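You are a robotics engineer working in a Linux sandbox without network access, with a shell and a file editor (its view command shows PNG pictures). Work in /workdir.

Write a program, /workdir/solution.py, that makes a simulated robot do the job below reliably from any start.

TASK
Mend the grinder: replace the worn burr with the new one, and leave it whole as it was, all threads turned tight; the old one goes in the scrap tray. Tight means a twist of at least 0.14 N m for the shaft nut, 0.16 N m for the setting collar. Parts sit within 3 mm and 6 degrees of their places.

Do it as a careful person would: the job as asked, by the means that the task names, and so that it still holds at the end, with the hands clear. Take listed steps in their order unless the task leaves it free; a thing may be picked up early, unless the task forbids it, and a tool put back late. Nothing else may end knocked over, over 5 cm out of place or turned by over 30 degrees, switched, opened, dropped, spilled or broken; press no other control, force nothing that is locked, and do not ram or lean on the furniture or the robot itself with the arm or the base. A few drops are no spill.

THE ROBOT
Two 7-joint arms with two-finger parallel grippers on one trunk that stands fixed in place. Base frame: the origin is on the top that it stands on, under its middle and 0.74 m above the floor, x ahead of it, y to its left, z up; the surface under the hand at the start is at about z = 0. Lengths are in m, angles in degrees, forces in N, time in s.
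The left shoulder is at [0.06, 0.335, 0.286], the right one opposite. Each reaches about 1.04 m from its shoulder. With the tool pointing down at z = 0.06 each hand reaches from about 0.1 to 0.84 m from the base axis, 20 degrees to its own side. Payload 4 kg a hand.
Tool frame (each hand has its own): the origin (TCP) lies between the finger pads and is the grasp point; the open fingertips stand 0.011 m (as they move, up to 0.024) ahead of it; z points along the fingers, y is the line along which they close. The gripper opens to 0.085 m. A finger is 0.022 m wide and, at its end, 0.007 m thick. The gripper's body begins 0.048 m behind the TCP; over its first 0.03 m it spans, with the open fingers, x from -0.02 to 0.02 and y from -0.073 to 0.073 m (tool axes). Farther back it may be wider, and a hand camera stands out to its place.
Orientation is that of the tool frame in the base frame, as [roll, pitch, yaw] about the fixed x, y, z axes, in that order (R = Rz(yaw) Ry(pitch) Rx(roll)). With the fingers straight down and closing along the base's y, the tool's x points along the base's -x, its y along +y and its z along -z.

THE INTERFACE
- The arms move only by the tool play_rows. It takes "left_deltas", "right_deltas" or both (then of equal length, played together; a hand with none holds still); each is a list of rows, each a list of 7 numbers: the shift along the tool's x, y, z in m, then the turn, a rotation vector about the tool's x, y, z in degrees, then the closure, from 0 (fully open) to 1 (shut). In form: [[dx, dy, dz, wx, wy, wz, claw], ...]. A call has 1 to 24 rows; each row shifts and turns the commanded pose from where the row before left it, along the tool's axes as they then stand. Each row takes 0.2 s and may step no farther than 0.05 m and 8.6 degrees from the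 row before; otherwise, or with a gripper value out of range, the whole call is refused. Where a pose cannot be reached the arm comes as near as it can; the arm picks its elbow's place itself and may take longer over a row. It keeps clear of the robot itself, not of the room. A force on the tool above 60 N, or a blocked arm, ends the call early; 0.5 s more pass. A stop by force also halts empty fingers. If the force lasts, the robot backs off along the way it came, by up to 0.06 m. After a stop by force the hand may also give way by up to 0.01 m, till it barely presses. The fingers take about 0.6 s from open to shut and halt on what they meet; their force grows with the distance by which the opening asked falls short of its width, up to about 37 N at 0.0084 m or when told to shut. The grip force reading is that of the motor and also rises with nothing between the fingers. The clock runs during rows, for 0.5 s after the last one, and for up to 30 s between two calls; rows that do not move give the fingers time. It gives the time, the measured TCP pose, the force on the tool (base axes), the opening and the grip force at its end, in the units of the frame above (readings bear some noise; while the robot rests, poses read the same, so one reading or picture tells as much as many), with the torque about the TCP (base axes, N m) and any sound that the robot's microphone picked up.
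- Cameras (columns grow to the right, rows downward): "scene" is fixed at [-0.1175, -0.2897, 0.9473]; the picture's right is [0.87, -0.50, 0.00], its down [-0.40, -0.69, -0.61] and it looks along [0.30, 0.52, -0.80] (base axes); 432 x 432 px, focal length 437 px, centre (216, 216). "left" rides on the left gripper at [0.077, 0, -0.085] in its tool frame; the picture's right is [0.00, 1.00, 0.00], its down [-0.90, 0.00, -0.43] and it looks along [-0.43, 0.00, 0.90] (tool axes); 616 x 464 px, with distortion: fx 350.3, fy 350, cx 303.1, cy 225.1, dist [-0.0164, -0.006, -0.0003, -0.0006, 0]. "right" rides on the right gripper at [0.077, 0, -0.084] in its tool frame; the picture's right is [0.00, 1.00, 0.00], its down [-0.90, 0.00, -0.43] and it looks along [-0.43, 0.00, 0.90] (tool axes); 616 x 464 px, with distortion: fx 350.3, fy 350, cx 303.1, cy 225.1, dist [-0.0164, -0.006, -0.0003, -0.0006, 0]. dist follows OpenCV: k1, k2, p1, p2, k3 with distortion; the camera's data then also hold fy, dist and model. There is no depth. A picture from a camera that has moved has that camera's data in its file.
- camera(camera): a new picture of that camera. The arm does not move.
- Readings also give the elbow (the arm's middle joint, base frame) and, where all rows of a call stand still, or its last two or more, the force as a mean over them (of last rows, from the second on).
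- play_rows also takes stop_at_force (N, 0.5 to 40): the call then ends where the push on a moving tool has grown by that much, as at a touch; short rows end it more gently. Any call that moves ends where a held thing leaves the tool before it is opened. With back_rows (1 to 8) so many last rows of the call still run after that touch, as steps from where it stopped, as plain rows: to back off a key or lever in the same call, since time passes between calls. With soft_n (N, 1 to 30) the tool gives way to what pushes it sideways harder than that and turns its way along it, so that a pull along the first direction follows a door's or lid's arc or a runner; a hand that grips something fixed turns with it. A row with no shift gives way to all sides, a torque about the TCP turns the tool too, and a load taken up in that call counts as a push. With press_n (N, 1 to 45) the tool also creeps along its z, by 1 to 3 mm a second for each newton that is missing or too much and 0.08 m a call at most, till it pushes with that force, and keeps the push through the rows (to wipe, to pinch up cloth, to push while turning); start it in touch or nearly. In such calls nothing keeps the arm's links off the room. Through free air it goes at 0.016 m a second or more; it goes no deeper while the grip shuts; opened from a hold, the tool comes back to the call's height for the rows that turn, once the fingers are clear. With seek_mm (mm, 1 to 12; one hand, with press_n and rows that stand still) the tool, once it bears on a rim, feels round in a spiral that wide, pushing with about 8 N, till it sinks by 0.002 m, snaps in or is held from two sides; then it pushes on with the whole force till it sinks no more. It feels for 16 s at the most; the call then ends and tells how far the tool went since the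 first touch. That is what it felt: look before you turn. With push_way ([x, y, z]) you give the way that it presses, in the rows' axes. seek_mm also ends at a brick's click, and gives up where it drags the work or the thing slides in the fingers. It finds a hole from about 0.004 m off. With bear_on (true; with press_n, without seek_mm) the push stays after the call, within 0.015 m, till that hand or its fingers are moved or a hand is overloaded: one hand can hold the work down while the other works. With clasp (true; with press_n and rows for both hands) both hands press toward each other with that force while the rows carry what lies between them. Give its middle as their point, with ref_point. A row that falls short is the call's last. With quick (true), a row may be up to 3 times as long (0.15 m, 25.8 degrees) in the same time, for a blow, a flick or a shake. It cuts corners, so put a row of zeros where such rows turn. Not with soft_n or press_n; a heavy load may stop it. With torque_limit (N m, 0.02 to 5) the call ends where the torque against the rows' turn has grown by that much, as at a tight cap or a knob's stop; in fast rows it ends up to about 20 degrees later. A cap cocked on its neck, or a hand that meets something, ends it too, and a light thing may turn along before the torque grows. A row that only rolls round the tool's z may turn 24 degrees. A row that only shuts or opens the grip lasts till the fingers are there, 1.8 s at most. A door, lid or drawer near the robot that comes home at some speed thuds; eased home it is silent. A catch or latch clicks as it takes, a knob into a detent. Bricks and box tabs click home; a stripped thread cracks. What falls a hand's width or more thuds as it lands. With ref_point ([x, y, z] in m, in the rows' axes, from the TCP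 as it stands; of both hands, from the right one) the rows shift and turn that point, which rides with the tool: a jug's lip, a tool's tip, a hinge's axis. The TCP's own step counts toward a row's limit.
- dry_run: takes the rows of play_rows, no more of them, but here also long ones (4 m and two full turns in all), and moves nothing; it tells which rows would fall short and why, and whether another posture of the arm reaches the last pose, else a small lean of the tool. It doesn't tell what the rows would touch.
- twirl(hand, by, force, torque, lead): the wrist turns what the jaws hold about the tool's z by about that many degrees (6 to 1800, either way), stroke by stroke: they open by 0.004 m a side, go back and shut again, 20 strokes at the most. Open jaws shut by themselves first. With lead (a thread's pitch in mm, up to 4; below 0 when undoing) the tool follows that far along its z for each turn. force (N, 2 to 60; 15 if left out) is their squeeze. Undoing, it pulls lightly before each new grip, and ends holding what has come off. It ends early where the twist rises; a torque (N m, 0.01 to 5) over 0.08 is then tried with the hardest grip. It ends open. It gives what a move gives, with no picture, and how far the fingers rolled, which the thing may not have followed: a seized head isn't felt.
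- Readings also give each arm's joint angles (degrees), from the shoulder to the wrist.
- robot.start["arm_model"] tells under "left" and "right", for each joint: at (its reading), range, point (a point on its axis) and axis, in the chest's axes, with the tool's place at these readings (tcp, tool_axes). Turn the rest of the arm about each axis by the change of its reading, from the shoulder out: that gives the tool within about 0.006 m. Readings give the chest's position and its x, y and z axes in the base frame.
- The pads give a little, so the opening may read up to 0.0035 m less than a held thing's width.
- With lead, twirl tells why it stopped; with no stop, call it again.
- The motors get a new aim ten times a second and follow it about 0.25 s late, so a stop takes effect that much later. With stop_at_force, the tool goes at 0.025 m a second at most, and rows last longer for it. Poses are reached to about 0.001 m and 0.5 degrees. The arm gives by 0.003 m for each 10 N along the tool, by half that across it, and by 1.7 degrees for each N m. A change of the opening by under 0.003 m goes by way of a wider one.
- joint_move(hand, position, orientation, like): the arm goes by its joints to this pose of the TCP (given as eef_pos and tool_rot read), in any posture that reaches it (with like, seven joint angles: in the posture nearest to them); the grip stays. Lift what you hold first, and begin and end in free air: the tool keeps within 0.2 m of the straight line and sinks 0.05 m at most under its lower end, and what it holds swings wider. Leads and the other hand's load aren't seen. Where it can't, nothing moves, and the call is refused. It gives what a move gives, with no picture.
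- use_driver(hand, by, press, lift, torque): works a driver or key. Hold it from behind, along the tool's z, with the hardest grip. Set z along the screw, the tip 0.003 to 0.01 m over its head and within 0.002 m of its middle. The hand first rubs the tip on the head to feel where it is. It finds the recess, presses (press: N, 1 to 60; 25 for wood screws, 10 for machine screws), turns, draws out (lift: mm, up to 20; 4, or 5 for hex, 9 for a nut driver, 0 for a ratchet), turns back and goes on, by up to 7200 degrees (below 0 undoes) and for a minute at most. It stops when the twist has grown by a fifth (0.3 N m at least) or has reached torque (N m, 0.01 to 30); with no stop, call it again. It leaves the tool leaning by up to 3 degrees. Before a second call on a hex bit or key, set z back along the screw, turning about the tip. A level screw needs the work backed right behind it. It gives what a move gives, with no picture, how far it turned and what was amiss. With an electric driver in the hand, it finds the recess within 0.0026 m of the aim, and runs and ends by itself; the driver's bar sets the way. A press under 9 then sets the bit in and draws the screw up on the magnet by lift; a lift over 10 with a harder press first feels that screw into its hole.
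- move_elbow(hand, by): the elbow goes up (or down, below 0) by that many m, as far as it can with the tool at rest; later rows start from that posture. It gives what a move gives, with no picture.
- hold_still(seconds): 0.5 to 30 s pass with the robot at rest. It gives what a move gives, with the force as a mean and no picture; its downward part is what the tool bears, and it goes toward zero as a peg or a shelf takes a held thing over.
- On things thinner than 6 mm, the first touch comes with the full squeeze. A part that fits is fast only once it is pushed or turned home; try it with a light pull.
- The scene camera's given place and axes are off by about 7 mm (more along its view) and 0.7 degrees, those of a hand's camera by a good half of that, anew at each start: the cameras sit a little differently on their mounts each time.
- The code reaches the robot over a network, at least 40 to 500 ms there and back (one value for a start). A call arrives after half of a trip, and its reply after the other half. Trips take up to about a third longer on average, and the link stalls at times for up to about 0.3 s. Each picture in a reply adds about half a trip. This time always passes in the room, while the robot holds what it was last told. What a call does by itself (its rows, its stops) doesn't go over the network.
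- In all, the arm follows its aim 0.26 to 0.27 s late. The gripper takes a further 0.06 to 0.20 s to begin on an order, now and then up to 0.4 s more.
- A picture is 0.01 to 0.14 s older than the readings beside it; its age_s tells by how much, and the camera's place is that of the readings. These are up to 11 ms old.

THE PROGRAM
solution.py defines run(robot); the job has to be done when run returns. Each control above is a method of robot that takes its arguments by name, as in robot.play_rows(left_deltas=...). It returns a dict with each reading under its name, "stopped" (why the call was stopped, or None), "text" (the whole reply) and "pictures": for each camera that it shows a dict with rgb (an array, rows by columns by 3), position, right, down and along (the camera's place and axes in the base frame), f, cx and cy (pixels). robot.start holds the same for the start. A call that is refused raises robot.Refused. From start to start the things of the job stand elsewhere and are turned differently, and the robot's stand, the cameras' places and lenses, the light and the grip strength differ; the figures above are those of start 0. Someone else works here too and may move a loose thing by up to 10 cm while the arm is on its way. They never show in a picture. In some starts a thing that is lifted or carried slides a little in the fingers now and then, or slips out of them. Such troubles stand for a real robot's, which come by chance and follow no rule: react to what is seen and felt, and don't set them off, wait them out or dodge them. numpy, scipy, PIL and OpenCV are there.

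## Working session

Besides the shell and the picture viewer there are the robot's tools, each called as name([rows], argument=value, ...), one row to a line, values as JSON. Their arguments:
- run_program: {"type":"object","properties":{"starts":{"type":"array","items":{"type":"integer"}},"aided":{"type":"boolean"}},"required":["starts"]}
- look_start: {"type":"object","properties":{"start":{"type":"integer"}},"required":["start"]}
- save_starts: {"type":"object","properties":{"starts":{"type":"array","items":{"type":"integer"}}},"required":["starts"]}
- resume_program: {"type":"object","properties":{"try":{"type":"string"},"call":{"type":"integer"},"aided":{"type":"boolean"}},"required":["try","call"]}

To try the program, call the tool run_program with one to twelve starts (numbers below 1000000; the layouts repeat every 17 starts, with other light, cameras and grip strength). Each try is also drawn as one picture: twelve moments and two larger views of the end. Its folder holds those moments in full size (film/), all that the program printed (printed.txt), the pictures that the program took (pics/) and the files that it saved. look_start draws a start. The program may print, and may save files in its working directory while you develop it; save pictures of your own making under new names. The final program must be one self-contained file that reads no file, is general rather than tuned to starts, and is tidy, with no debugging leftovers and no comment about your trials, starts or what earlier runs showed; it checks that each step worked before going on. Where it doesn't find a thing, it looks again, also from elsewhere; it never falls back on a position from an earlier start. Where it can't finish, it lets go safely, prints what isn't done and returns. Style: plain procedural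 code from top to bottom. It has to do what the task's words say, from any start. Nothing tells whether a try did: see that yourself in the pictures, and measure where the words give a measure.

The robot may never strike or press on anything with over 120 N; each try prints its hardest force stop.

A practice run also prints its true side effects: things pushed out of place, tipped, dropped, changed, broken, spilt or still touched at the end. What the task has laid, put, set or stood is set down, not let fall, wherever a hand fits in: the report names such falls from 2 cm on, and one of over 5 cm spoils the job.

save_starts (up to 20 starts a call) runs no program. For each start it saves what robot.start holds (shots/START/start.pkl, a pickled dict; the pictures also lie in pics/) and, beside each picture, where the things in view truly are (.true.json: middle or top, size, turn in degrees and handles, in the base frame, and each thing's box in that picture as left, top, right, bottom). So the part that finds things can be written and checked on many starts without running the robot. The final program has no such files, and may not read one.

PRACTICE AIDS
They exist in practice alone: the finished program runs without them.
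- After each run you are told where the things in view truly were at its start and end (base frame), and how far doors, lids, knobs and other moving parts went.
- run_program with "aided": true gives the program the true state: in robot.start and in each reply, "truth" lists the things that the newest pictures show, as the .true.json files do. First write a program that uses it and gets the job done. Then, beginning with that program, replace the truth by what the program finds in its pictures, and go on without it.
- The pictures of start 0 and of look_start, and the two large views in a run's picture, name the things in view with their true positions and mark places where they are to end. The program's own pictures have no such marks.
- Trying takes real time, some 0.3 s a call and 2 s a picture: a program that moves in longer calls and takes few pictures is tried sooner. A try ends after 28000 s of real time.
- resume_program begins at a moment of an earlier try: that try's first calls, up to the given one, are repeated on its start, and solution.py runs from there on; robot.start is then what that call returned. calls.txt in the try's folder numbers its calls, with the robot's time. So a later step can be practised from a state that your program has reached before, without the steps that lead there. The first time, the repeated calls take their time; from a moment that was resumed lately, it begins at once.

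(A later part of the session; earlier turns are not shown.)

```bash
cd /workdir; grep -c "^DROP" runs/045*/log.txt | cut -d: -f2 | paste -sd+ | bc; python3 dev/rec.py '045*' | cut -c1-420; grep -B6 -A3 -m1 -E "DROP grinding" runs/045_start721/log.txt | cut -c1-230; grep -h "set_down" runs/045_start720/log.txt runs/045_start738/log.txt | grep "n burr" | grep release | cut -c1-260
```

```text
#### 045_start699
collar DROP z0.175 r0.102: [OK t180/180 e0 .39/.23/.63/.43] grip(l30 w59) picked unseen set->t90 [OK t90/90 e1 .16/.49/.17/.22] grip(l30 w59) picked set->t0 [OK t0/0 e0 .64/.17/.28/.64] grip(l10 w58) picked set->t0
worm DROP z0.073 r0.237: [OK t0/0 e0 .42/.20/.44] grip(l10 w22) picked set->t0
burr DROP z0.109 r0.147: [OK t0/0 e1 .52/.13/.13/.53] grip(l10 w19) picked set->t0
worm DROP z0.072 r0.48: [OK t0/0 e1 .43/.20/.45] grip(l10 w22) picked shaft0.0
ring DROP z0.101 r0.11: [OK t0/0 e0 .62/.13/.63] grip(l10 w44) picked shaft0.0
   dry fails 1
#### 045_start704
nut DROP z0.163 r0.173: [OK t0/180 e0 .65/.22/.65] grip(l-15 w19) picked set->t180
worm DROP z0.113 r0.318: [OK t0/180 e1 .47/.21/.48] grip(l30 w22) picked set->t180 grip(l10 w21) picked shaft0.0
   dry fails 0
#### 045_start717
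nut DROP z0.113 r0.102: [OK t0/0 e1 .67/.22/.67] grip(l10 w20) picked set->t0
worm DROP z0.113 r0.111: [OK t0/180 e0 .44/.20/.46] grip(l10 w22) picked shaft0.0
throat DROP z0.082 r0.162: [OK t0/0 e0 .58/.23/.16/.20/.58] grip(l10 w54) picked shaft0.0
   dry fails 0
#### 045_start718
throat DROP z0.143 r0.111: [OK t0/0 e1 .56/.19/.14/.20/.56] grip(l10 w53) picked [OK t0/0 e1 .57/.22/.15/.20/.57] grip(l10 w54) picked set->t0
ring DROP z0.161 r0.128: [OK t90/90 e0 .17/.34/.19] grip(l20 w43) picked set->t0 [OK t0/0 e0 .60/.13/.60] grip(l10 w44) picked set->t0
worm DROP z0.073 r0.388: [OK t0/0 e0 .46/.20/.47] grip(l20 w22) picked set->t0
worm DROP z0.083 r0.35: [OK t0/180 e1 .46/.18/.48] grip(l10 w22) picked shaft0.0
collar DROP z0.155 r0.114: [OK t0/0 e1 .63/.18/.32/.64] grip(l10 w58) picked shaft0.0
   dry fails 0
#### 045_start719
throat DROP z0.122 r0.123: [OK t60/58 e1 .21/.39/.19/.16/.23] grip(l10 w53) picked set->t0 [OK t0/0 e1 .59/.22/.15/.18/.60] grip(l10 w54) picked set->t0
worm DROP z0.133 r0.203: [OK t0/0 e0 .47/.19/.47] grip(l10 w22) picked set->t0
   dry fails 0
#### 045_start720
ring DROP z0.081 r0.263: [OK t0/0 e0 .59/.14/.64] grip(l10 w44) picked set->t0
nut DROP z0.123 r0.216: [OK t90/90 e1 .20/.47/.25] grip(l30 w19) picked set->t180 [OK t0/180 e0 .65/.21/.68] grip(l10 w19) picked set->t180
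burr DROP z0.089 r0.106: [FALSE t0/None e999 .42/.11/.08/.45] grip(l10 w19) picked shaft0.0
collar DROP z0.074 r0.332: [OK t0/0 e0 .61/.16/.26/.62] grip(l10 w59) picked shaft0.0
throat DROP z0.082 r0.157: [OK t180/180 e1 .19/.20/.11/.50/.25] grip(l30 w54) picked unseen set->t0 [OK t0/0 e0 .52/.20/.16/.17/.57] grip(l10 w53) picked shaft0.0
   dry fails 0
#### 045_start721
ring SLIP: [OK t90/90 e0 .13/.42/.20] grip(l0 w43) picked
ring SLIP: [OK t0/0 e0 .57/.14/.58] grip(l10 w43)
ring SLIP: no(0.01) no(0.09) no(0.13) no(0.00) no(-) no(0.14) no(0.07) no(0.06) no(0.10) no(0.08) no(-) !! the grinding ring is nowhere to be seen, or not to be got at ([0.4, 0.237, -0.726], 180) no(0.00) no(0.10) no(0.06) no(-) no(0.08) no(0.04) no(0.05) no(0.06) no(0.08) no(-) !! the grinding ring is nowhere to be seen, or not to be got at ([0.4, 0.237, -0.726], 180) no(0.00) no(0.09) no(-) no(0.04) no(-) no(0.02) 
   dry fails 12
#### 045_start722
worm DROP z0.093 r0.146: [OK t0/180 e1 .41/.19/.44] grip(l20 w22) picked set->t180 grip(l10 w22) picked shaft0.0
   dry fails 0
#### 045_start723
throat DROP z0.122 r0.123: [OK t0/0 e2 .58/.25/.17/.23/.58] grip(l-15 w53) picked set->t0
worm DROP z0.073 r0.127: [OK t0/0 e0 .42/.20/.43] grip(l10 w22) picked set->t0
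   dry fails 0
#### 045_start724
throat SLIP: [OK t180/180 e1 .18/.20/.10/.49/.23] grip(l30 w53) picked unseen set->t0 [OK t0/0 e1 .53/.21/.15/.18/.55] grip(l10 w54) picked set->t0
ring DROP z0.081 r0.299: [OK t0/0 e0 .58/.14/.60] grip(l10 w44) picked set->t0
collar DROP z0.115 r0.262: [FALSE t180/None e999 .29/.22/.56/.34] grip(l30 w59) picked unseen set->t90 [OK t90/90 e1 .15/.46/.15/.21] grip(l30 w58) picked set->t0 [OK t0/0 e1 .62/.15/.27/.62] grip(l10 w59) picked shaft0.0
throat: [OK t0/0 e1 .53/.22/.16/.19/.54] grip(l10 w53) picked
throat DROP z0.083 r0.157: [OK t0/0 e0 .54/.22/.16/.19/.56] grip(l10 w53) picked shaft0.0
   dry fails 0
#### 045_start726
   dry fails 0
#### 045_start738
burr: [OK t0/0 e1 .52/.15/.12/.54] grip(l-15 w19) picked
burr DROP z0.09 r0.286: [OK t0/0 e1 .48/.15/.10/.50] grip(l-15 w19) picked set->t0 grip(l10 w20) picked
burr DROP z0.088 r0.396: [OK t0/0 e0 .49/.11/.08/.49] grip(l10 w19) picked shaft0.0
nut DROP z0.152 r0.111: [OK t0/0 e0 .67/.20/.67] grip(l-14 w20) picked set->t0 grip(l10 w20) picked shaft0.0
   dry fails 0
201 scrap/set_down/release/set_opening 1 t 489.1 [0.1892, -0.19, 0.0472] [-180.0, 10.2, 15.2] F [0.0, 0.3, -0.4] T 0.05 w 0.0519   [('n burr', [0.186, -0.191, 0.017], -37.0, 0)] q [35, 27, -6, 144, -5, 18, -21] e [0.2178, -0.2233, 0.6621]bash: bc: command not found
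```

```bash
cd /workdir && grep -h "^DROP" runs/045*/log.txt | wc -l; grep -n "left the tool" runs/045_start721/log.txt | cut -c1-20; n=$(grep -n "left the tool" runs/045_start721/log.txt | tail -1 | cut -d: -f1); sed -n "$((n-14)),$((n+8))p" runs/045_start721/log.txt | cut -c1-330; for k in $(grep -n "left the tool" runs/045_start721/log.txt | head -2 | cut -d: -f1); do sed -n "$((k-1)),$((k))p" runs/045_start721/log.txt | cut -c1-330; done
```

```text
31
415:335 put_by/park/
479:385 fetch/park/g
545:434 fetch/pick_u
423 first_route/route_to/unwind/unwind 8 t 981.0 [0.2682, -0.5027, 0.4019] [-179.8, 9.9, -99.9] F [-1.1, 0.6, 0.1] T 0.02 w 0.0644   [('g ring', [0.267, -0.503, 0.014], -35.0, 0)] q [54, -28, 66, 93, 16, 98, -89] e [-0.0485, -0.4923, 0.6609]
424 first_route/route_to/unwind/unwind 13 t 984.3 [0.2382, -0.0498, 0.4014] [-179.8, -0.1, -100.0] F [-0.4, -0.3, -0.3] T 0.04 w 0.0644   [('g ring', [0.267, -0.503, 0.014], -35.0, 0)] q [53, 3, -5, 86, 0, 91, -158] e [0.0781, -0.3152, 0.7028]
425 first_route/route_to/unwind/unwind right [0.24, -0.05, 0.4] [180, 0, -40.0] [58, 10, 0, 80, 0, 90, -55] t 988.3 [0.24, -0.05, 0.3998] [179.8, 0.0, -40.2] F [-0.3, 0.5, 0.7] T 0.01 w 0.0644   [('g ring', [0.267, -0.503, 0.014], -35.0, 0)] q [81, 2, 25, 87, -1, 91, -96] e [0.0686, -0.3117, 0.7082]
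UNWOUND [81, 2, 25, 87, -1, 91, -96] None
426 plan_grip/first_route/route_to/reachable dry_run every row is in reach
427 fetch/pick_up/go/go 24 t 994.4 [0.2701, -0.4157, 0.1456] [-179.8, 7.8, -43.8] F [0.5, -0.2, 0.4] T 0.0 w 0.0644   [('g ring', [0.267, -0.503, 0.014], -35.0, 0)] q [95, -21, 110, 134, 21, 48, -43] e [0.0863, -0.471, 0.6824]
428 fetch/pick_up/go/go 7 t 996.4 [0.2747, -0.5087, 0.0781] [-179.7, 10.0, -44.9] F [0.2, -0.9, -0.1] T 0.0 w 0.0644   [('g ring', [0.267, -0.503, 0.014], -35.0, 0)] q [99, -37, 128, 127, 38, 45, -43] e [0.1148, -0.5725, 0.6251]
429 fetch/pick_up/confirm/look camera [('g ring', [0.267, -0.503, 0.014], -35.0, 0)]
       fit 1 [-0.5  0.3  0.   0.   0. ] tilt 0 score 0.63
    >> confirm 1.0   [ 0.2668 -0.5025  0.      0.      0.    ]
430 fetch/pick_up/go/go 1 t 997.5 [0.2728, -0.5079, 0.07] [-179.7, 9.8, -44.9] F [-0.8, -0.4, 0.2] T 0.01 w 0.0644   [('g ring', [0.267, -0.503, 0.014], -35.0, 0)] q [99, -38, 129, 128, 40, 44, -44] e [0.1161, -0.5779, 0.6204]
431 take_again/fetch/pick_up/feel_down 1 4 t 1000.4 [0.2682, -0.5064, 0.0359] [179.8, 9.7, -45.0] F [0.4, 0.4, 0.4] T -0.03 w 0.0644   [('g ring', [0.267, -0.503, 0.014], -35.0, 0)] q [104, -42, 136, 130, 47, 38, -50] e [0.1444, -0.5947, 0.6051]
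432 take_again/fetch/pick_up/settle 1 t 1002.0 [0.2692, -0.5044, 0.0359] [179.7, 10.2, -45.0] F [0.0, 0.6, 0.0] T -0.03 w 0.0644   [('g ring', [0.267, -0.503, 0.014], -35.0, 0)] q [104, -42, 136, 130, 46, 38, -50] e [0.1444, -0.5957, 0.6039]
433 take_again/fetch/pick_up/set_opening 1 t 1003.4 [0.2691, -0.5045, 0.0362] [-180.0, 10.1, -45.0] F [-0.2, -1.1, 0.0] T 0.05 w 0.043   [('g ring', [0.267, -0.503, 0.014], -35.0, 0)] q [104, -42, 135, 130, 46, 38, -50] e [0.1413, -0.5944, 0.6019]
434 fetch/pick_up/go/go 2 t 1005.3 [0.2752, -0.5102, 0.0811] [-180.0, 10.0, -44.9] F [0.2, 0.2, -0.4] T 0.0 w 0.0001 stopped in row 2 (right hand): the held thing left the tool; the commanded pose is now the measured one  [('g ring', [0.411, 0.129, -0.681], -87.0, 20)] q [98, -37, 127, 127, 38, 46, -43] e [0.1104, -0.5752, 0.626
the grinding ring is not where it should be; taking it up again
435 take_again/set_opening 1 t 1006.8 [0.2753, -0.5102, 0.081] [-180.0, 10.0, -44.9] F [0.9, -0.5, -0.2] T -0.02 w 0.0641   [('g ring', [0.4, 0.237, -0.726], 109.0, 180)] q [98, -37, 127, 127, 38, 46, -43] e [0.1117, -0.578, 0.6235]
UNWIND [98, -37, 127, 127, 38, 46, -43] None
436 travel/route_to/unwind/unwind 9 t 1009.2 [0.275, -0.5086, 0.3987] [180.0, 9.8, -44.9] F [-0.2, -0.5, -0.7] T 0.03 w 0.0641   [('g ring', [0.4, 0.237, -0.726], 109.0, 180)] q [60, -9, 91, 90, 7, 100, -14] e [0.0388, -0.3897, 0.7005]
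437 travel/route_to/unwind/unwind 13 t 1013.4 [0.2426, -0.051, 0.401] [-179.9, 0.3, -45.1] F [0.6, -0.7, 0.3] T 0.02 w 0.0641   [('g ring', [0.4, 0.237, -0.726], 109.0, 180)] q [54, 2, -2, 87, 0, 91, -102] e [0.0753, -0.3197, 0.7057]
438 travel/route_to/unwind/unwind right [0.24, -0.05, 0.4] [180, 0, -40.0] [58, 10, 0, 80, 0, 90, -55] t 1016.6 [0.2399, -0.0502, 0.3998] [-179.9, -0.1, -40.1] F [0.5, -0.6, -0.5] T 0.01 w 0.0641   [('g ring', [0.4, 0.237, -0.726], 109.0, 180)] q [89, 2, 34, 88, -1, 90, -96] e [0.0676, -0.3135, 0.7032]
UNWOUND [89, 2, 34, 88, -1, 90, -96] None
439 rise_on_shaft/travel/route_to/reachable dry_run every row is in reach
334 park/first_route/route_to/reachable dry_run every row is in reach
335 put_by/park/go/go 4 t 794.5 [0.2422, -0.4634, 0.0784] [179.8, 20.0, -37.4] F [0.6, -0.1, 0.0] T 0.03 w 0.0 stopped in row 4 (right hand): the held thing left the tool; the commanded pose is now the measured one  [('g ring', [0.291, -0.456, 0.022], -68.0, 90)] q [-6, 33, 42, 128, -24, 50, 29] e [0.2942, -0.3642, 0.6353]
384 park/first_route/route_to/reachable dry_run every row is in reach
385 fetch/park/go/go 24 t 902.8 [0.3137, -0.4092, 0.0745] [179.5, -37.0, -101.7] F [0.0, -0.4, 0.1] T -0.02 w 0.0002 stopped in row 16 (right hand): the held thing left the tool; the commanded pose is now the measured one  [('g ring', [0.267, -0.503, 0.014], -35.0, 0)] q [61, 52, 63, 134, -18, 32, -91] e [0.2276, -0.0442, 0.5408
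```

```bash
cd /workdir; ls; wc -l src/*.py; cat mk.sh; ls runs | tail -5
```

```text
dev
mk.sh
mk_stub.sh
old
pics
runs
shots
solution.py
src
start0
   76 src/a_head.py
  153 src/b_motion.py
  175 src/c_plan.py
  140 src/d1_see.py
  288 src/d2_find.py
  467 src/e_job.py
 1299 total
# usage: sh mk.sh [extra files...]   (no args: clean build)
cd /workdir; cat src/a_head.py src/b_motion.py src/c_plan.py src/d1_see.py src/d2_find.py src/e_job.py "$@" > solution.py && python3 -c "import ast;ast.parse(open('solution.py').read())"; wc -l solution.py; date
045_start722
045_start723
045_start724
045_start726
045_start738
```

```bash
cd /workdir; cat src/a_head.py src/b_motion.py
```

```text
"""Replace the worn burr of the grinder with the new one."""
from contextlib import suppress
from types import SimpleNamespace

import cv2
import numpy as np
from scipy.ndimage import maximum_filter1d
from scipy.optimize import least_squares
from scipy.spatial import cKDTree
from scipy.spatial.transform import Rotation

# ---------------------------------------------------------------- the things (m, degrees, N, N m)
# width: where a part is gripped; tip: the fingers' lowest corner over its foot; seat: its foot's height in the
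# grinder; entry: how far over the seat its foot first meets the grinder; profile: radius and height of its rims,
# from the lower bore round the outside to the upper bore; rests: the tilts at which it can lie on the table;
# plain: the score from which a picture plainly shows it (the burr's bright cone mirrors the mat).
THROAT = SimpleNamespace(
    name="bean throat", width=0.054, radius=0.027, height=0.030, tip=0.015, seat=0.122, entry=0.024,
    hue="grey", plain=0.31, rests=(0, 60, 90, 180), pitch=0, turns=0,
    profile=[(0.0149, 0), (0.0175, 0), (0.018, 0.008), (0.0242, 0.008), (0.0269, 0.016), (0.0269, 0.0303),
             (0.0242, 0.0303), (0.0146, 0.011)])
COLLAR = SimpleNamespace(
    name="setting collar", width=0.059, radius=0.030, height=0.036, tip=0.009, seat=0.094, entry=0.024,
    hue="red", plain=0.33, rests=(0, 90, 180), pitch=0.002, turns=3.0,
    profile=[(0.0266, 0), (0.0295, 0.001), (0.0296, 0.026), (0.0242, 0.0363), (0.0188, 0.036)])
RING = SimpleNamespace(
    name="grinding ring", width=0.044, radius=0.022, height=0.028, tip=0.012, seat=0.092, entry=0.030,
    hue="grey", plain=0.31, rests=(0, 90), pitch=0, turns=0,
    profile=[(0.0167, 0), (0.0218, 0.0005), (0.0216, 0.028), (0.0167, 0.0283)])
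NUT = SimpleNamespace(
    name="shaft nut", width=0.020, radius=0.010, height=0.012, tip=0.0017, seat=0.130, entry=0.010,
    hue="yellow", plain=0.33, rests=(0, 90), pitch=0.001, turns=4.9,
    profile=[(0.0037, 0), (0.0098, 0.001), (0.0098, 0.0118), (0.0037, 0.012)])
WORM = SimpleNamespace(
    name="feed worm", width=0.022, radius=0.011, height=0.012, tip=0.0017, seat=0.118, entry=0.027,
    hue="grey", plain=0.30, rests=(0, 90), pitch=0, turns=0,
    profile=[(0.0044, 0), (0.0105, 0), (0.0103, 0.012), (0.0044, 0.012)])
NEW_BURR = SimpleNamespace(
    name="new burr", width=0.018, radius=0.016, height=0.026, tip=0.0174, seat=0.092, entry=0.053,
    hue="grey", plain=0.23, rests=(0, 107, 180), pitch=0, turns=0,
    profile=[(0.005, 0), (0.0157, 0.0005), (0.0091, 0.0165), (0.0092, 0.026), (0.0041, 0.026)])
WORN_BURR = SimpleNamespace(**{**vars(NEW_BURR), "name": "worn burr", "hue": "rust"})
GRINDER = SimpleNamespace(height=0.152, hue="yellow", profile=[(0.0268, 0.152), (0.0098, 0.142), (0.0035, 0.142)])
CLEAR = 0.160           # a carried part's foot is over the whole grinder at this height
TIGHT, SNUG = 0.32, 0.15    # the twist that the threads are turned to, and one that even a weak grip bears

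TRAY_SIZE = np.array([0.130, 0.100, 0.028])
TRAY_FLOOR = 0.004
LEAFLET_SIZE = np.array([0.193, 0.420, 0.265])
LEAFLET_RUN = 0.15      # how far its board leans back

LEAN = 10.0             # the hand leans towards its camera, so that it can work beside the other arm's foot
LEANS = (-60.0, 30.0)   # how far it can lean when it stands a part on the mat
CAMERA = np.array([0.077, 0, -0.084])   # its place in the tool's axes
GAP = 0.020             # the fingers open this much wider than a part
HOVER = 0.045           # the hand looks at a part from this far over its grip
LOOKOUTS = np.array([[0.27, -0.20, 0.40, 90, 0], [0.26, -0.18, 0.40, 0, 0], [0.24, 0.10, 0.40, 0, 0],
                     [0.22, 0.02, 0.40, -80, 0], [0.26, -0.18, 0.40, -90, 0], [0.10, 0.08, 0.36, -60, 0],
                     [0.14, 0.17, 0.36, 0, 0], [0.12, -0.10, 0.36, -30, 0]])
HOME = np.array([0.24, -0.05, 0.40, -40, 0])    # a pose in free air, and the arm's plain posture there
HOME_JOINTS = [58, 10, 0, 80, 0, 90, -55]
UP = np.array([0.0, 0.0, 1.0])
CELL = 0.0025           # the chart: points of the table's top, this far apart
CHART = np.moveaxis(np.mgrid[-0.2:0.65:CELL, -0.55:0.65:CELL, 0:1], 0, -1)[:, :, 0]

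robot = None
hand = SimpleNamespace()    # the right hand: reading, pose, commanded place and axes, closure, what it holds
room = SimpleNamespace()    # where things are


class Stuck(Exception):
    """A step that can't be done."""


class Lost(Exception):
    """The part has left the fingers."""


# ---------------------------------------------------------------- moving the right hand
# A pose is [x, y, z, yaw, lean]; the yaw is not wrapped, as it stands for the wrist's winding.
# A part's lie is [x, y, z, heading, tilt] of its foot's middle and its axis.

def turn_of(lie):
    return Rotation.from_euler("yz", np.asarray(lie)[..., [4, 3]], degrees=True).as_matrix()


def axes_of(pose):
    return turn_of(pose) * [1, -1, -1]


def resting(thing, place, heading=0.0, tilt=0.0):
    """The lie of a part that rests at this tilt on the floor, with its middle over that place of it."""
    turn = turn_of([0, 0, 0, heading, tilt])
    lowest = min(z * turn[2, 2] - r * abs(turn[2, 0]) for r, z in thing.profile)
    return np.array([*(place[:2] - turn[:2, 2] * thing.height / 2), place[2] - lowest, heading, tilt])


def middle_of(thing, lie):
    return lie[:3] + turn_of(lie)[:, 2] * thing.height / 2


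def measured(side="right"):
    turn = Rotation.from_euler("xyz", hand.reading[side + "_tool_rot"], degrees=True)
    return np.array(hand.reading[side + "_eef_pos"]), turn.as_matrix()


def raised(pose, by):
    return pose + np.array([0, 0, by, 0, 0])


def backed(pose, by):
    """The pose drawn back along the fingers."""
    return pose - np.array([*axes_of(pose)[:, 2] * by, 0, 0])


def closure(opening):
    return float(np.clip(1 - opening / 0.085, 0, 1))


def tip_ahead(opening):
    """How far the fingertips stand ahead of the TCP: they swing on links as they close."""
    return np.sqrt(0.057 ** 2 - (opening / 2 - 0.0055) ** 2) - 0.0324


def take_measured_pose():
    hand.place, hand.axes = measured()
    _, lean, yaw = Rotation.from_matrix(hand.axes).as_euler("xyz", degrees=True)
    hand.pose = np.array([*hand.place, hand.pose[3] + (yaw - hand.pose[3] + 180) % 360 - 180, lean])


def rows_through(poses, claws):
    rows, place, axes = [], hand.place, hand.axes
    for pose, claw in zip(poses, claws):
        turn = Rotation.from_matrix(axes.T @ axes_of(pose)).as_rotvec(degrees=True)
        rows.append([*(axes.T @ (pose[:3] - place)).tolist(), *turn.tolist(), claw])
        place, axes = pose[:3], axes_of(pose)
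    return rows


def play(poses, claws=None, **options):
    """Go through the poses, one a row; returns why the hand was stopped, or None."""
    claws = claws or [hand.claw] * len(poses)
    for first in range(0, len(poses), 24):
        rows = rows_through(poses[first:first + 24], claws[first:])
        hand.reading = robot.play_rows(right_deltas=rows, **options)
        hand.pose, hand.claw = poses[first + len(rows) - 1], rows[-1][6]
        place, axes = measured()
        if hand.reading["stopped"] or "press_n" in options or np.linalg.norm(place - hand.pose[:3]) > 0.012:
            take_measured_pose()
            return hand.reading["stopped"] or "fell short"
        # The commanded pose creeps from call to call: draw its estimate towards the reading, less the arm's give.
        give = axes @ (axes.T @ hand.reading["right_contact_force"] * [0.00015, 0.00015, 0.0003])
        off = Rotation.from_matrix(axes @ axes_of(hand.pose).T).as_rotvec(degrees=True)
        off -= 1.7 * np.array(hand.reading["right_torque"])
        hand.place = hand.pose[:3] + 0.4 * (place - give - hand.pose[:3])
        hand.axes = Rotation.from_rotvec(0.4 * off, degrees=True).as_matrix() @ axes_of(hand.pose)
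    return None


def between(start, ends, step, turn):
    poses = []
    for end in ends:
        change = end - start
        count = int(np.ceil(max(np.linalg.norm(change[:3]) / step, np.linalg.norm(change[3:]) / turn, 0.5)))
        poses += [start + change * (i + 1) / count for i in range(count)]
        start = end
    return poses


def move(*ends, **options):
    return play(between(hand.pose, ends, 0.025 if hand.part else 0.036, 7.0), **options)


def settle(pose):
    """Go to the pose and correct until the hand is well within a millimetre of it."""
    for _ in range(4):
        stopped = move(pose)
        if stopped or np.linalg.norm(measured()[0] - pose[:3]) < 0.0007:
            return stopped
    return None


def set_opening(opening):
    play([hand.pose], [closure(opening)])


def reachable(ends):
    poses = between(hand.pose, ends, 0.5, 45.0)
    return "fall short" not in robot.dry_run(right_deltas=rows_through(poses, [hand.claw] * len(poses)))["text"]


def dip(thing, lean):
    """How far the fingertips reach under the TCP when they hold the part at this lean."""
    return tip_ahead(thing.width) * np.cos(np.radians(lean)) + 0.011 * abs(np.sin(np.radians(lean)))


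def usual_hold(thing, lean=LEAN):
    """How a part sits in the fingers: its foot's middle in the tool's axes, and the lean that keeps it upright."""
    pad, axes = np.array([0, 0, tip_ahead(thing.width) - 0.005]), axes_of([0, 0, 0, 0, lean])
    return pad - axes.T @ UP * (thing.tip + dip(thing, lean) + (axes @ pad)[2]), lean


def pose_for(hold, lie):
    """The pose at which a part that is held in this way has that lie."""
    angles = [lie[3], lie[4] + hold[1]]
    return np.array([*(lie[:3] - axes_of([0, 0, 0, *angles]) @ hold[0]), *angles])


def stow_left_arm():
    """Swing the left arm out to its own side, where it leaves the grinder free."""
    model = robot.start["arm_model"]["left"]
    angles = [-85.0, 15.0, 0.0, 70.0, 0.0, 95.0, -95.0]
    turn, shift = np.eye(3), np.array(robot.start["chest position"])
    for axis, point, now, angle in zip(model["axis"], model["point"], model["at"], angles):
        joint = Rotation.from_rotvec(np.array(axis) / np.linalg.norm(axis) * (angle - now), degrees=True).as_matrix()
        shift, turn = shift + turn @ (point - joint @ point), turn @ joint
    goal, goal_axes = shift + turn @ model["tcp"], turn @ np.array(model["tool_axes"]).T
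    place, axes = measured("left")
    rows = []
    for end in ([min(place[0], 0.33), place[1], 0.45], [0.33, max(place[1], 0.6), 0.45], goal):
        count = int(np.linalg.norm(end - place) / 0.04) + 1
        rows += [[*(axes.T @ (end - place) / count).tolist(), 0, 0, 0, 0]] * count
        place = np.array(end)
    for first in range(0, len(rows), 24):
        hand.reading = robot.play_rows(left_deltas=rows[first:first + 24])
    orientation = Rotation.from_matrix(goal_axes).as_euler("xyz", degrees=True).tolist()
    hand.reading = robot.joint_move(hand="left", position=goal.tolist(), orientation=orientation, like=angles)
    if np.linalg.norm(measured("left")[0] - goal) > 0.05:
        raise Stuck("the left arm did not get out of the way")
```

```bash
cd /workdir; cat src/c_plan.py
```

```text
# ---------------------------------------------------------------- keeping clear of the room

def flat_turn(yaw):
    return Rotation.from_euler("z", yaw, degrees=True).as_matrix()


def grid(*spans):
    return np.stack(np.meshgrid(*spans, indexing="ij"), -1).reshape(-1, len(spans))


def post_points(centre, radius, top):
    polar = grid(np.linspace(0, 2 * np.pi, int(radius * 1200), endpoint=False), np.arange(top, 0, -0.006))
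    wall = np.stack([np.cos(polar[:, 0]) * radius, np.sin(polar[:, 0]) * radius, polar[:, 1]], 1)
    lid = wall[wall[:, 2] == top]
    return np.vstack([wall] + [lid * [k, k, 1] for k in (0, 0.25, 0.5, 0.75)]) + [centre[0], centre[1], 0]


def mast_points():
    """The robot's own mast between the arms: its foot, its bracket and its pole, which leans back."""
    pole = post_points((0, 0), 0.02, 0.75)
    pole[:, 0] -= 0.26 * (pole[:, 2] - 0.1)
    bracket = grid(np.linspace(-0.125, 0.076, 34), np.linspace(-0.028, 0.028, 10), [0.08, 0.09, 0.1])
    return np.vstack([post_points((0, 0), 0.05, 0.06), bracket, pole[pole[:, 2] > 0.1]])


def tray_points(tray):
    box = grid(np.linspace(-0.5, 0.5, 27), np.linspace(-0.5, 0.5, 21), [0.5, 1.0])
    return (box[np.abs(box[:, :2]).max(1) == 0.5] * TRAY_SIZE) @ flat_turn(tray[2]).T + [tray[0], tray[1], 0]


def leaflet_points(leaflet):
    """Its board and its foot plate; leaflet is x, y of the middle of its front edge, and its yaw."""
    unit = grid(np.linspace(0, 1, 36), np.linspace(-0.5, 0.5, 50))[:, [0, 1, 0]]
    shape = np.vstack([unit * [LEAFLET_RUN, *LEAFLET_SIZE[1:]], unit * [*LEAFLET_SIZE[:2], 0] + 0.004 * UP])
    return shape @ flat_turn(leaflet[2]).T + [leaflet[0], leaflet[1], 0]


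def obstacles(without=None):
    """Points on all that stands about, but for the given part, or the grinder."""
    points = [mast_points(), post_points((0.06, 0.33), 0.047, 0.33), post_points((0.06, -0.33), 0.047, 0.33)]
    if room.grinder is not None and without != "grinder":
        points += [post_points(room.grinder, 0.055, 0.092), post_points(room.grinder, 0.030, 0.152)]
    if room.leaflet is not None:
        points.append(leaflet_points(room.leaflet))
    if room.tray is not None:
        points.append(tray_points(room.tray))
    points += [lie[:3] + post_points((0, 0), thing.radius, thing.height) @ turn_of(lie).T
               for name, (thing, lie) in room.loose.items() if name != without]
    return cKDTree(np.vstack(points))


def hand_balls(opening):
    """The hand, its camera and what it holds as balls [x, y, z, radius] in the tool's axes."""
    tip, side = tip_ahead(opening), opening / 2
    half = [[0.006, side + 0.004, tip - 0.005, 0.006], [-0.006, side + 0.004, tip - 0.005, 0.006],
            [0.005, side + 0.006, tip - 0.019, 0.007], [-0.005, side + 0.006, tip - 0.019, 0.007],
            [0, side + 0.010, tip - 0.04, 0.014], [0, side + 0.014, tip - 0.06, 0.017],
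            [0, 0.042 + side / 4, -0.062, 0.021], [0, 0.02, -0.066, 0.022], [0, 0.04, -0.09, 0.022],
            [0.055, 0.025, -0.17, 0.025]]
    balls = half + [[x, -y, z, r] for x, y, z, r in half]
    balls += [[0, 0, -0.118, 0.040], [0, 0, -0.16, 0.047], [0, 0, -0.22, 0.047], [0, 0, -0.28, 0.047],
              [0.083, 0, -0.097, 0.033], [0.05, 0, -0.125, 0.025]]
    if hand.part:
        middle = hand.hold[0] + axes_of([0, 0, 0, 0, hand.hold[1]]).T @ UP * hand.part.height / 2
        balls.append([*middle, hand.part.radius * 1.15])
    return np.array(balls)


def clearance(poses, opening, tree):
    """For each pose, the distance between the hand and the things, the wall or the table."""
    balls = hand_balls(opening)
    centres = balls[:, :3] @ axes_of(poses).transpose(0, 2, 1) + poses[:, None, :3]
    table = np.where(balls[:, 2] < -0.05, centres[..., 2], np.inf)
    distance = np.min([tree.query(centres, distance_upper_bound=0.08)[0], room.wall - centres[..., 0], table], 0)
    return (distance - balls[:, 3]).min(-1)


def within_reach(poses):
    """A quick test that the wrist is before the shoulder, neither too near nor too far, and not wound to its end."""
    wrists = poses[:, :3] - 0.31 * axes_of(poses)[:, :, 2] - [0.06, -0.335, 0.286]
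    spans, headings = np.linalg.norm(wrists, axis=1), np.degrees(np.arctan2(wrists[:, 1], wrists[:, 0]))
    ahead = (np.abs(headings - 20) < 105) & (np.hypot(wrists[:, 0], wrists[:, 1]) > 0.1)
    return np.all(ahead & (spans > 0.25) & (spans < 0.715) & (np.abs(poses[:, 3] - headings) < 200))


def in_sight(pose, place, tree):
    """Whether nothing stands between the hand's camera at this pose and a part at that place."""
    line = np.linspace(pose[:3] + axes_of(pose) @ CAMERA, place + 0.02 * UP, 30)
    return tree.query(line[:-4])[0].min() > 0.01


def way_over(corners, tree, shadow):
    """The way through the corners that keeps as low as is clear, after its cost.

    A part is carried close over the table and round the other things rather than over them."""
    way = np.array([hand.pose, *between(hand.pose, corners, 0.02, 10.0)])
    levels = np.arange(0.045 + np.linalg.norm(hand.hold[0]) if hand.part else 0.11, 0.46, 0.02)
    poses = np.repeat(way[:, None], len(levels), 1)
    poses[..., 2] = levels[::-1]
    gaps = clearance(poses.reshape(-1, 5), hand.reading["right_grip_width"], tree).reshape(len(way), -1)
    gaps = np.minimum.accumulate(gaps, 1).clip(max=0.015)
    heights = maximum_filter1d(levels[(gaps[:, ::-1] > gaps[:, :1] - 0.001).argmax(1)], 3)
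    way[:, 2] = heights if hand.part else np.maximum(heights, way[:, 2])
    if gaps[:, 0].min() < min(gaps[0, 0], 0.004) - 0.001 or not within_reach(way):
        return np.inf, None
    way = np.array([hand.pose, *way, corners[-1]])
    tolls = 1 + 50 * np.pad(0.015 - gaps[:, 0], (1, 0))
    if hand.part:
        tolls += 20 * way[1:, 2] + 150 * np.maximum(hand.part.radius + 0.04 - shadow.query(way[1:, :2])[0], 0)
    return np.linalg.norm(np.diff(way[:, :3], axis=0), axis=1) @ tolls, way[1:]


def unwind():
    """Wide turns of the hand wind the arm up about its shoulder; go high over the table and undo that."""
    move(raised(hand.pose, HOME[2] - hand.pose[2]))
    move(np.array([*HOME[:3], hand.pose[3], 0]))
    with suppress(robot.Refused):
        hand.reading = robot.joint_move(hand="right", position=HOME[:3].tolist(), orientation=[180, 0, float(HOME[3])],
                                        like=HOME_JOINTS)
        hand.pose = HOME
        take_measured_pose()
    check_hold()


def route_to(goal, then=()):
    """The best way to the goal, straight or round a corner, such that the poses after it can follow; or None.

    An arm that is wound up is first unwound."""
    if np.linalg.norm((goal - hand.pose)[:2]) < 0.005 and abs(goal[3] - hand.pose[3]) < 5:
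        return [goal]
    if abs(hand.reading["right_joint angles"][2]) > 60:
        unwind()
    start, tree = hand.pose, obstacles()
    shadow = cKDTree(np.unique(tree.data[:, :2].round(2), axis=0))
    ways = [way_over([goal], tree, shadow)]
    for corner in grid(np.arange(0.09, 0.45, 0.06), np.arange(-0.27, 0.14, 0.08)):
        before, after = np.linalg.norm(corner - start[:2]), np.linalg.norm(corner - goal[:2])
        if before + after < min(ways[0][0], np.linalg.norm((goal - start)[:2]) + 0.3):
            between_ends = start + (goal - start) * before / (before + after)
            ways.append(way_over([np.array([*corner, *between_ends[2:]]), goal], tree, shadow))
    for cost, way in sorted(ways, key=lambda way: way[0])[:4]:
        if cost < np.inf and reachable([*way[:-2:len(way) // 14 + 2], *way[-2:], *then]):
            return list(way)
    return None


def travel(goal):
    way = route_to(goal)
    if way is None:
        raise Stuck("no clear way for the hand")
    go(*way)


def rate_pose(pose, opening, tree):
    """The cost of working at this pose, come at from above and then along the fingers; infinite where it can't be."""
    hover = backed(pose, HOVER)
    poses = np.array([pose, backed(pose, HOVER / 2), *(raised(hover, by) for by in (0, 0.025, 0.055, 0.095))])
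    if not within_reach(poses[:3]):
        return np.inf
    gap = clearance(poses, opening, tree).min()
    return np.inf if gap < 0.002 else 10 * max(0.02 - gap, 0)


def first_route(choices, most=24):
    """Of (cost, pose, ...) choices, the cheapest that the hand can get to: the choice and the way to over it."""
    failed = []
    for choice in sorted((c for c in choices if c[0] < np.inf), key=lambda c: c[0]):
        if len(failed) < most and not any(all(abs(choice[1] - pose) < [0.04, 0.04, 0.04, 9, 9]) for pose in failed):
            way = route_to(backed(choice[1], HOVER), then=[choice[1]])
            if way:
                return choice, way
            failed.append(choice[1])
    return None, None
```

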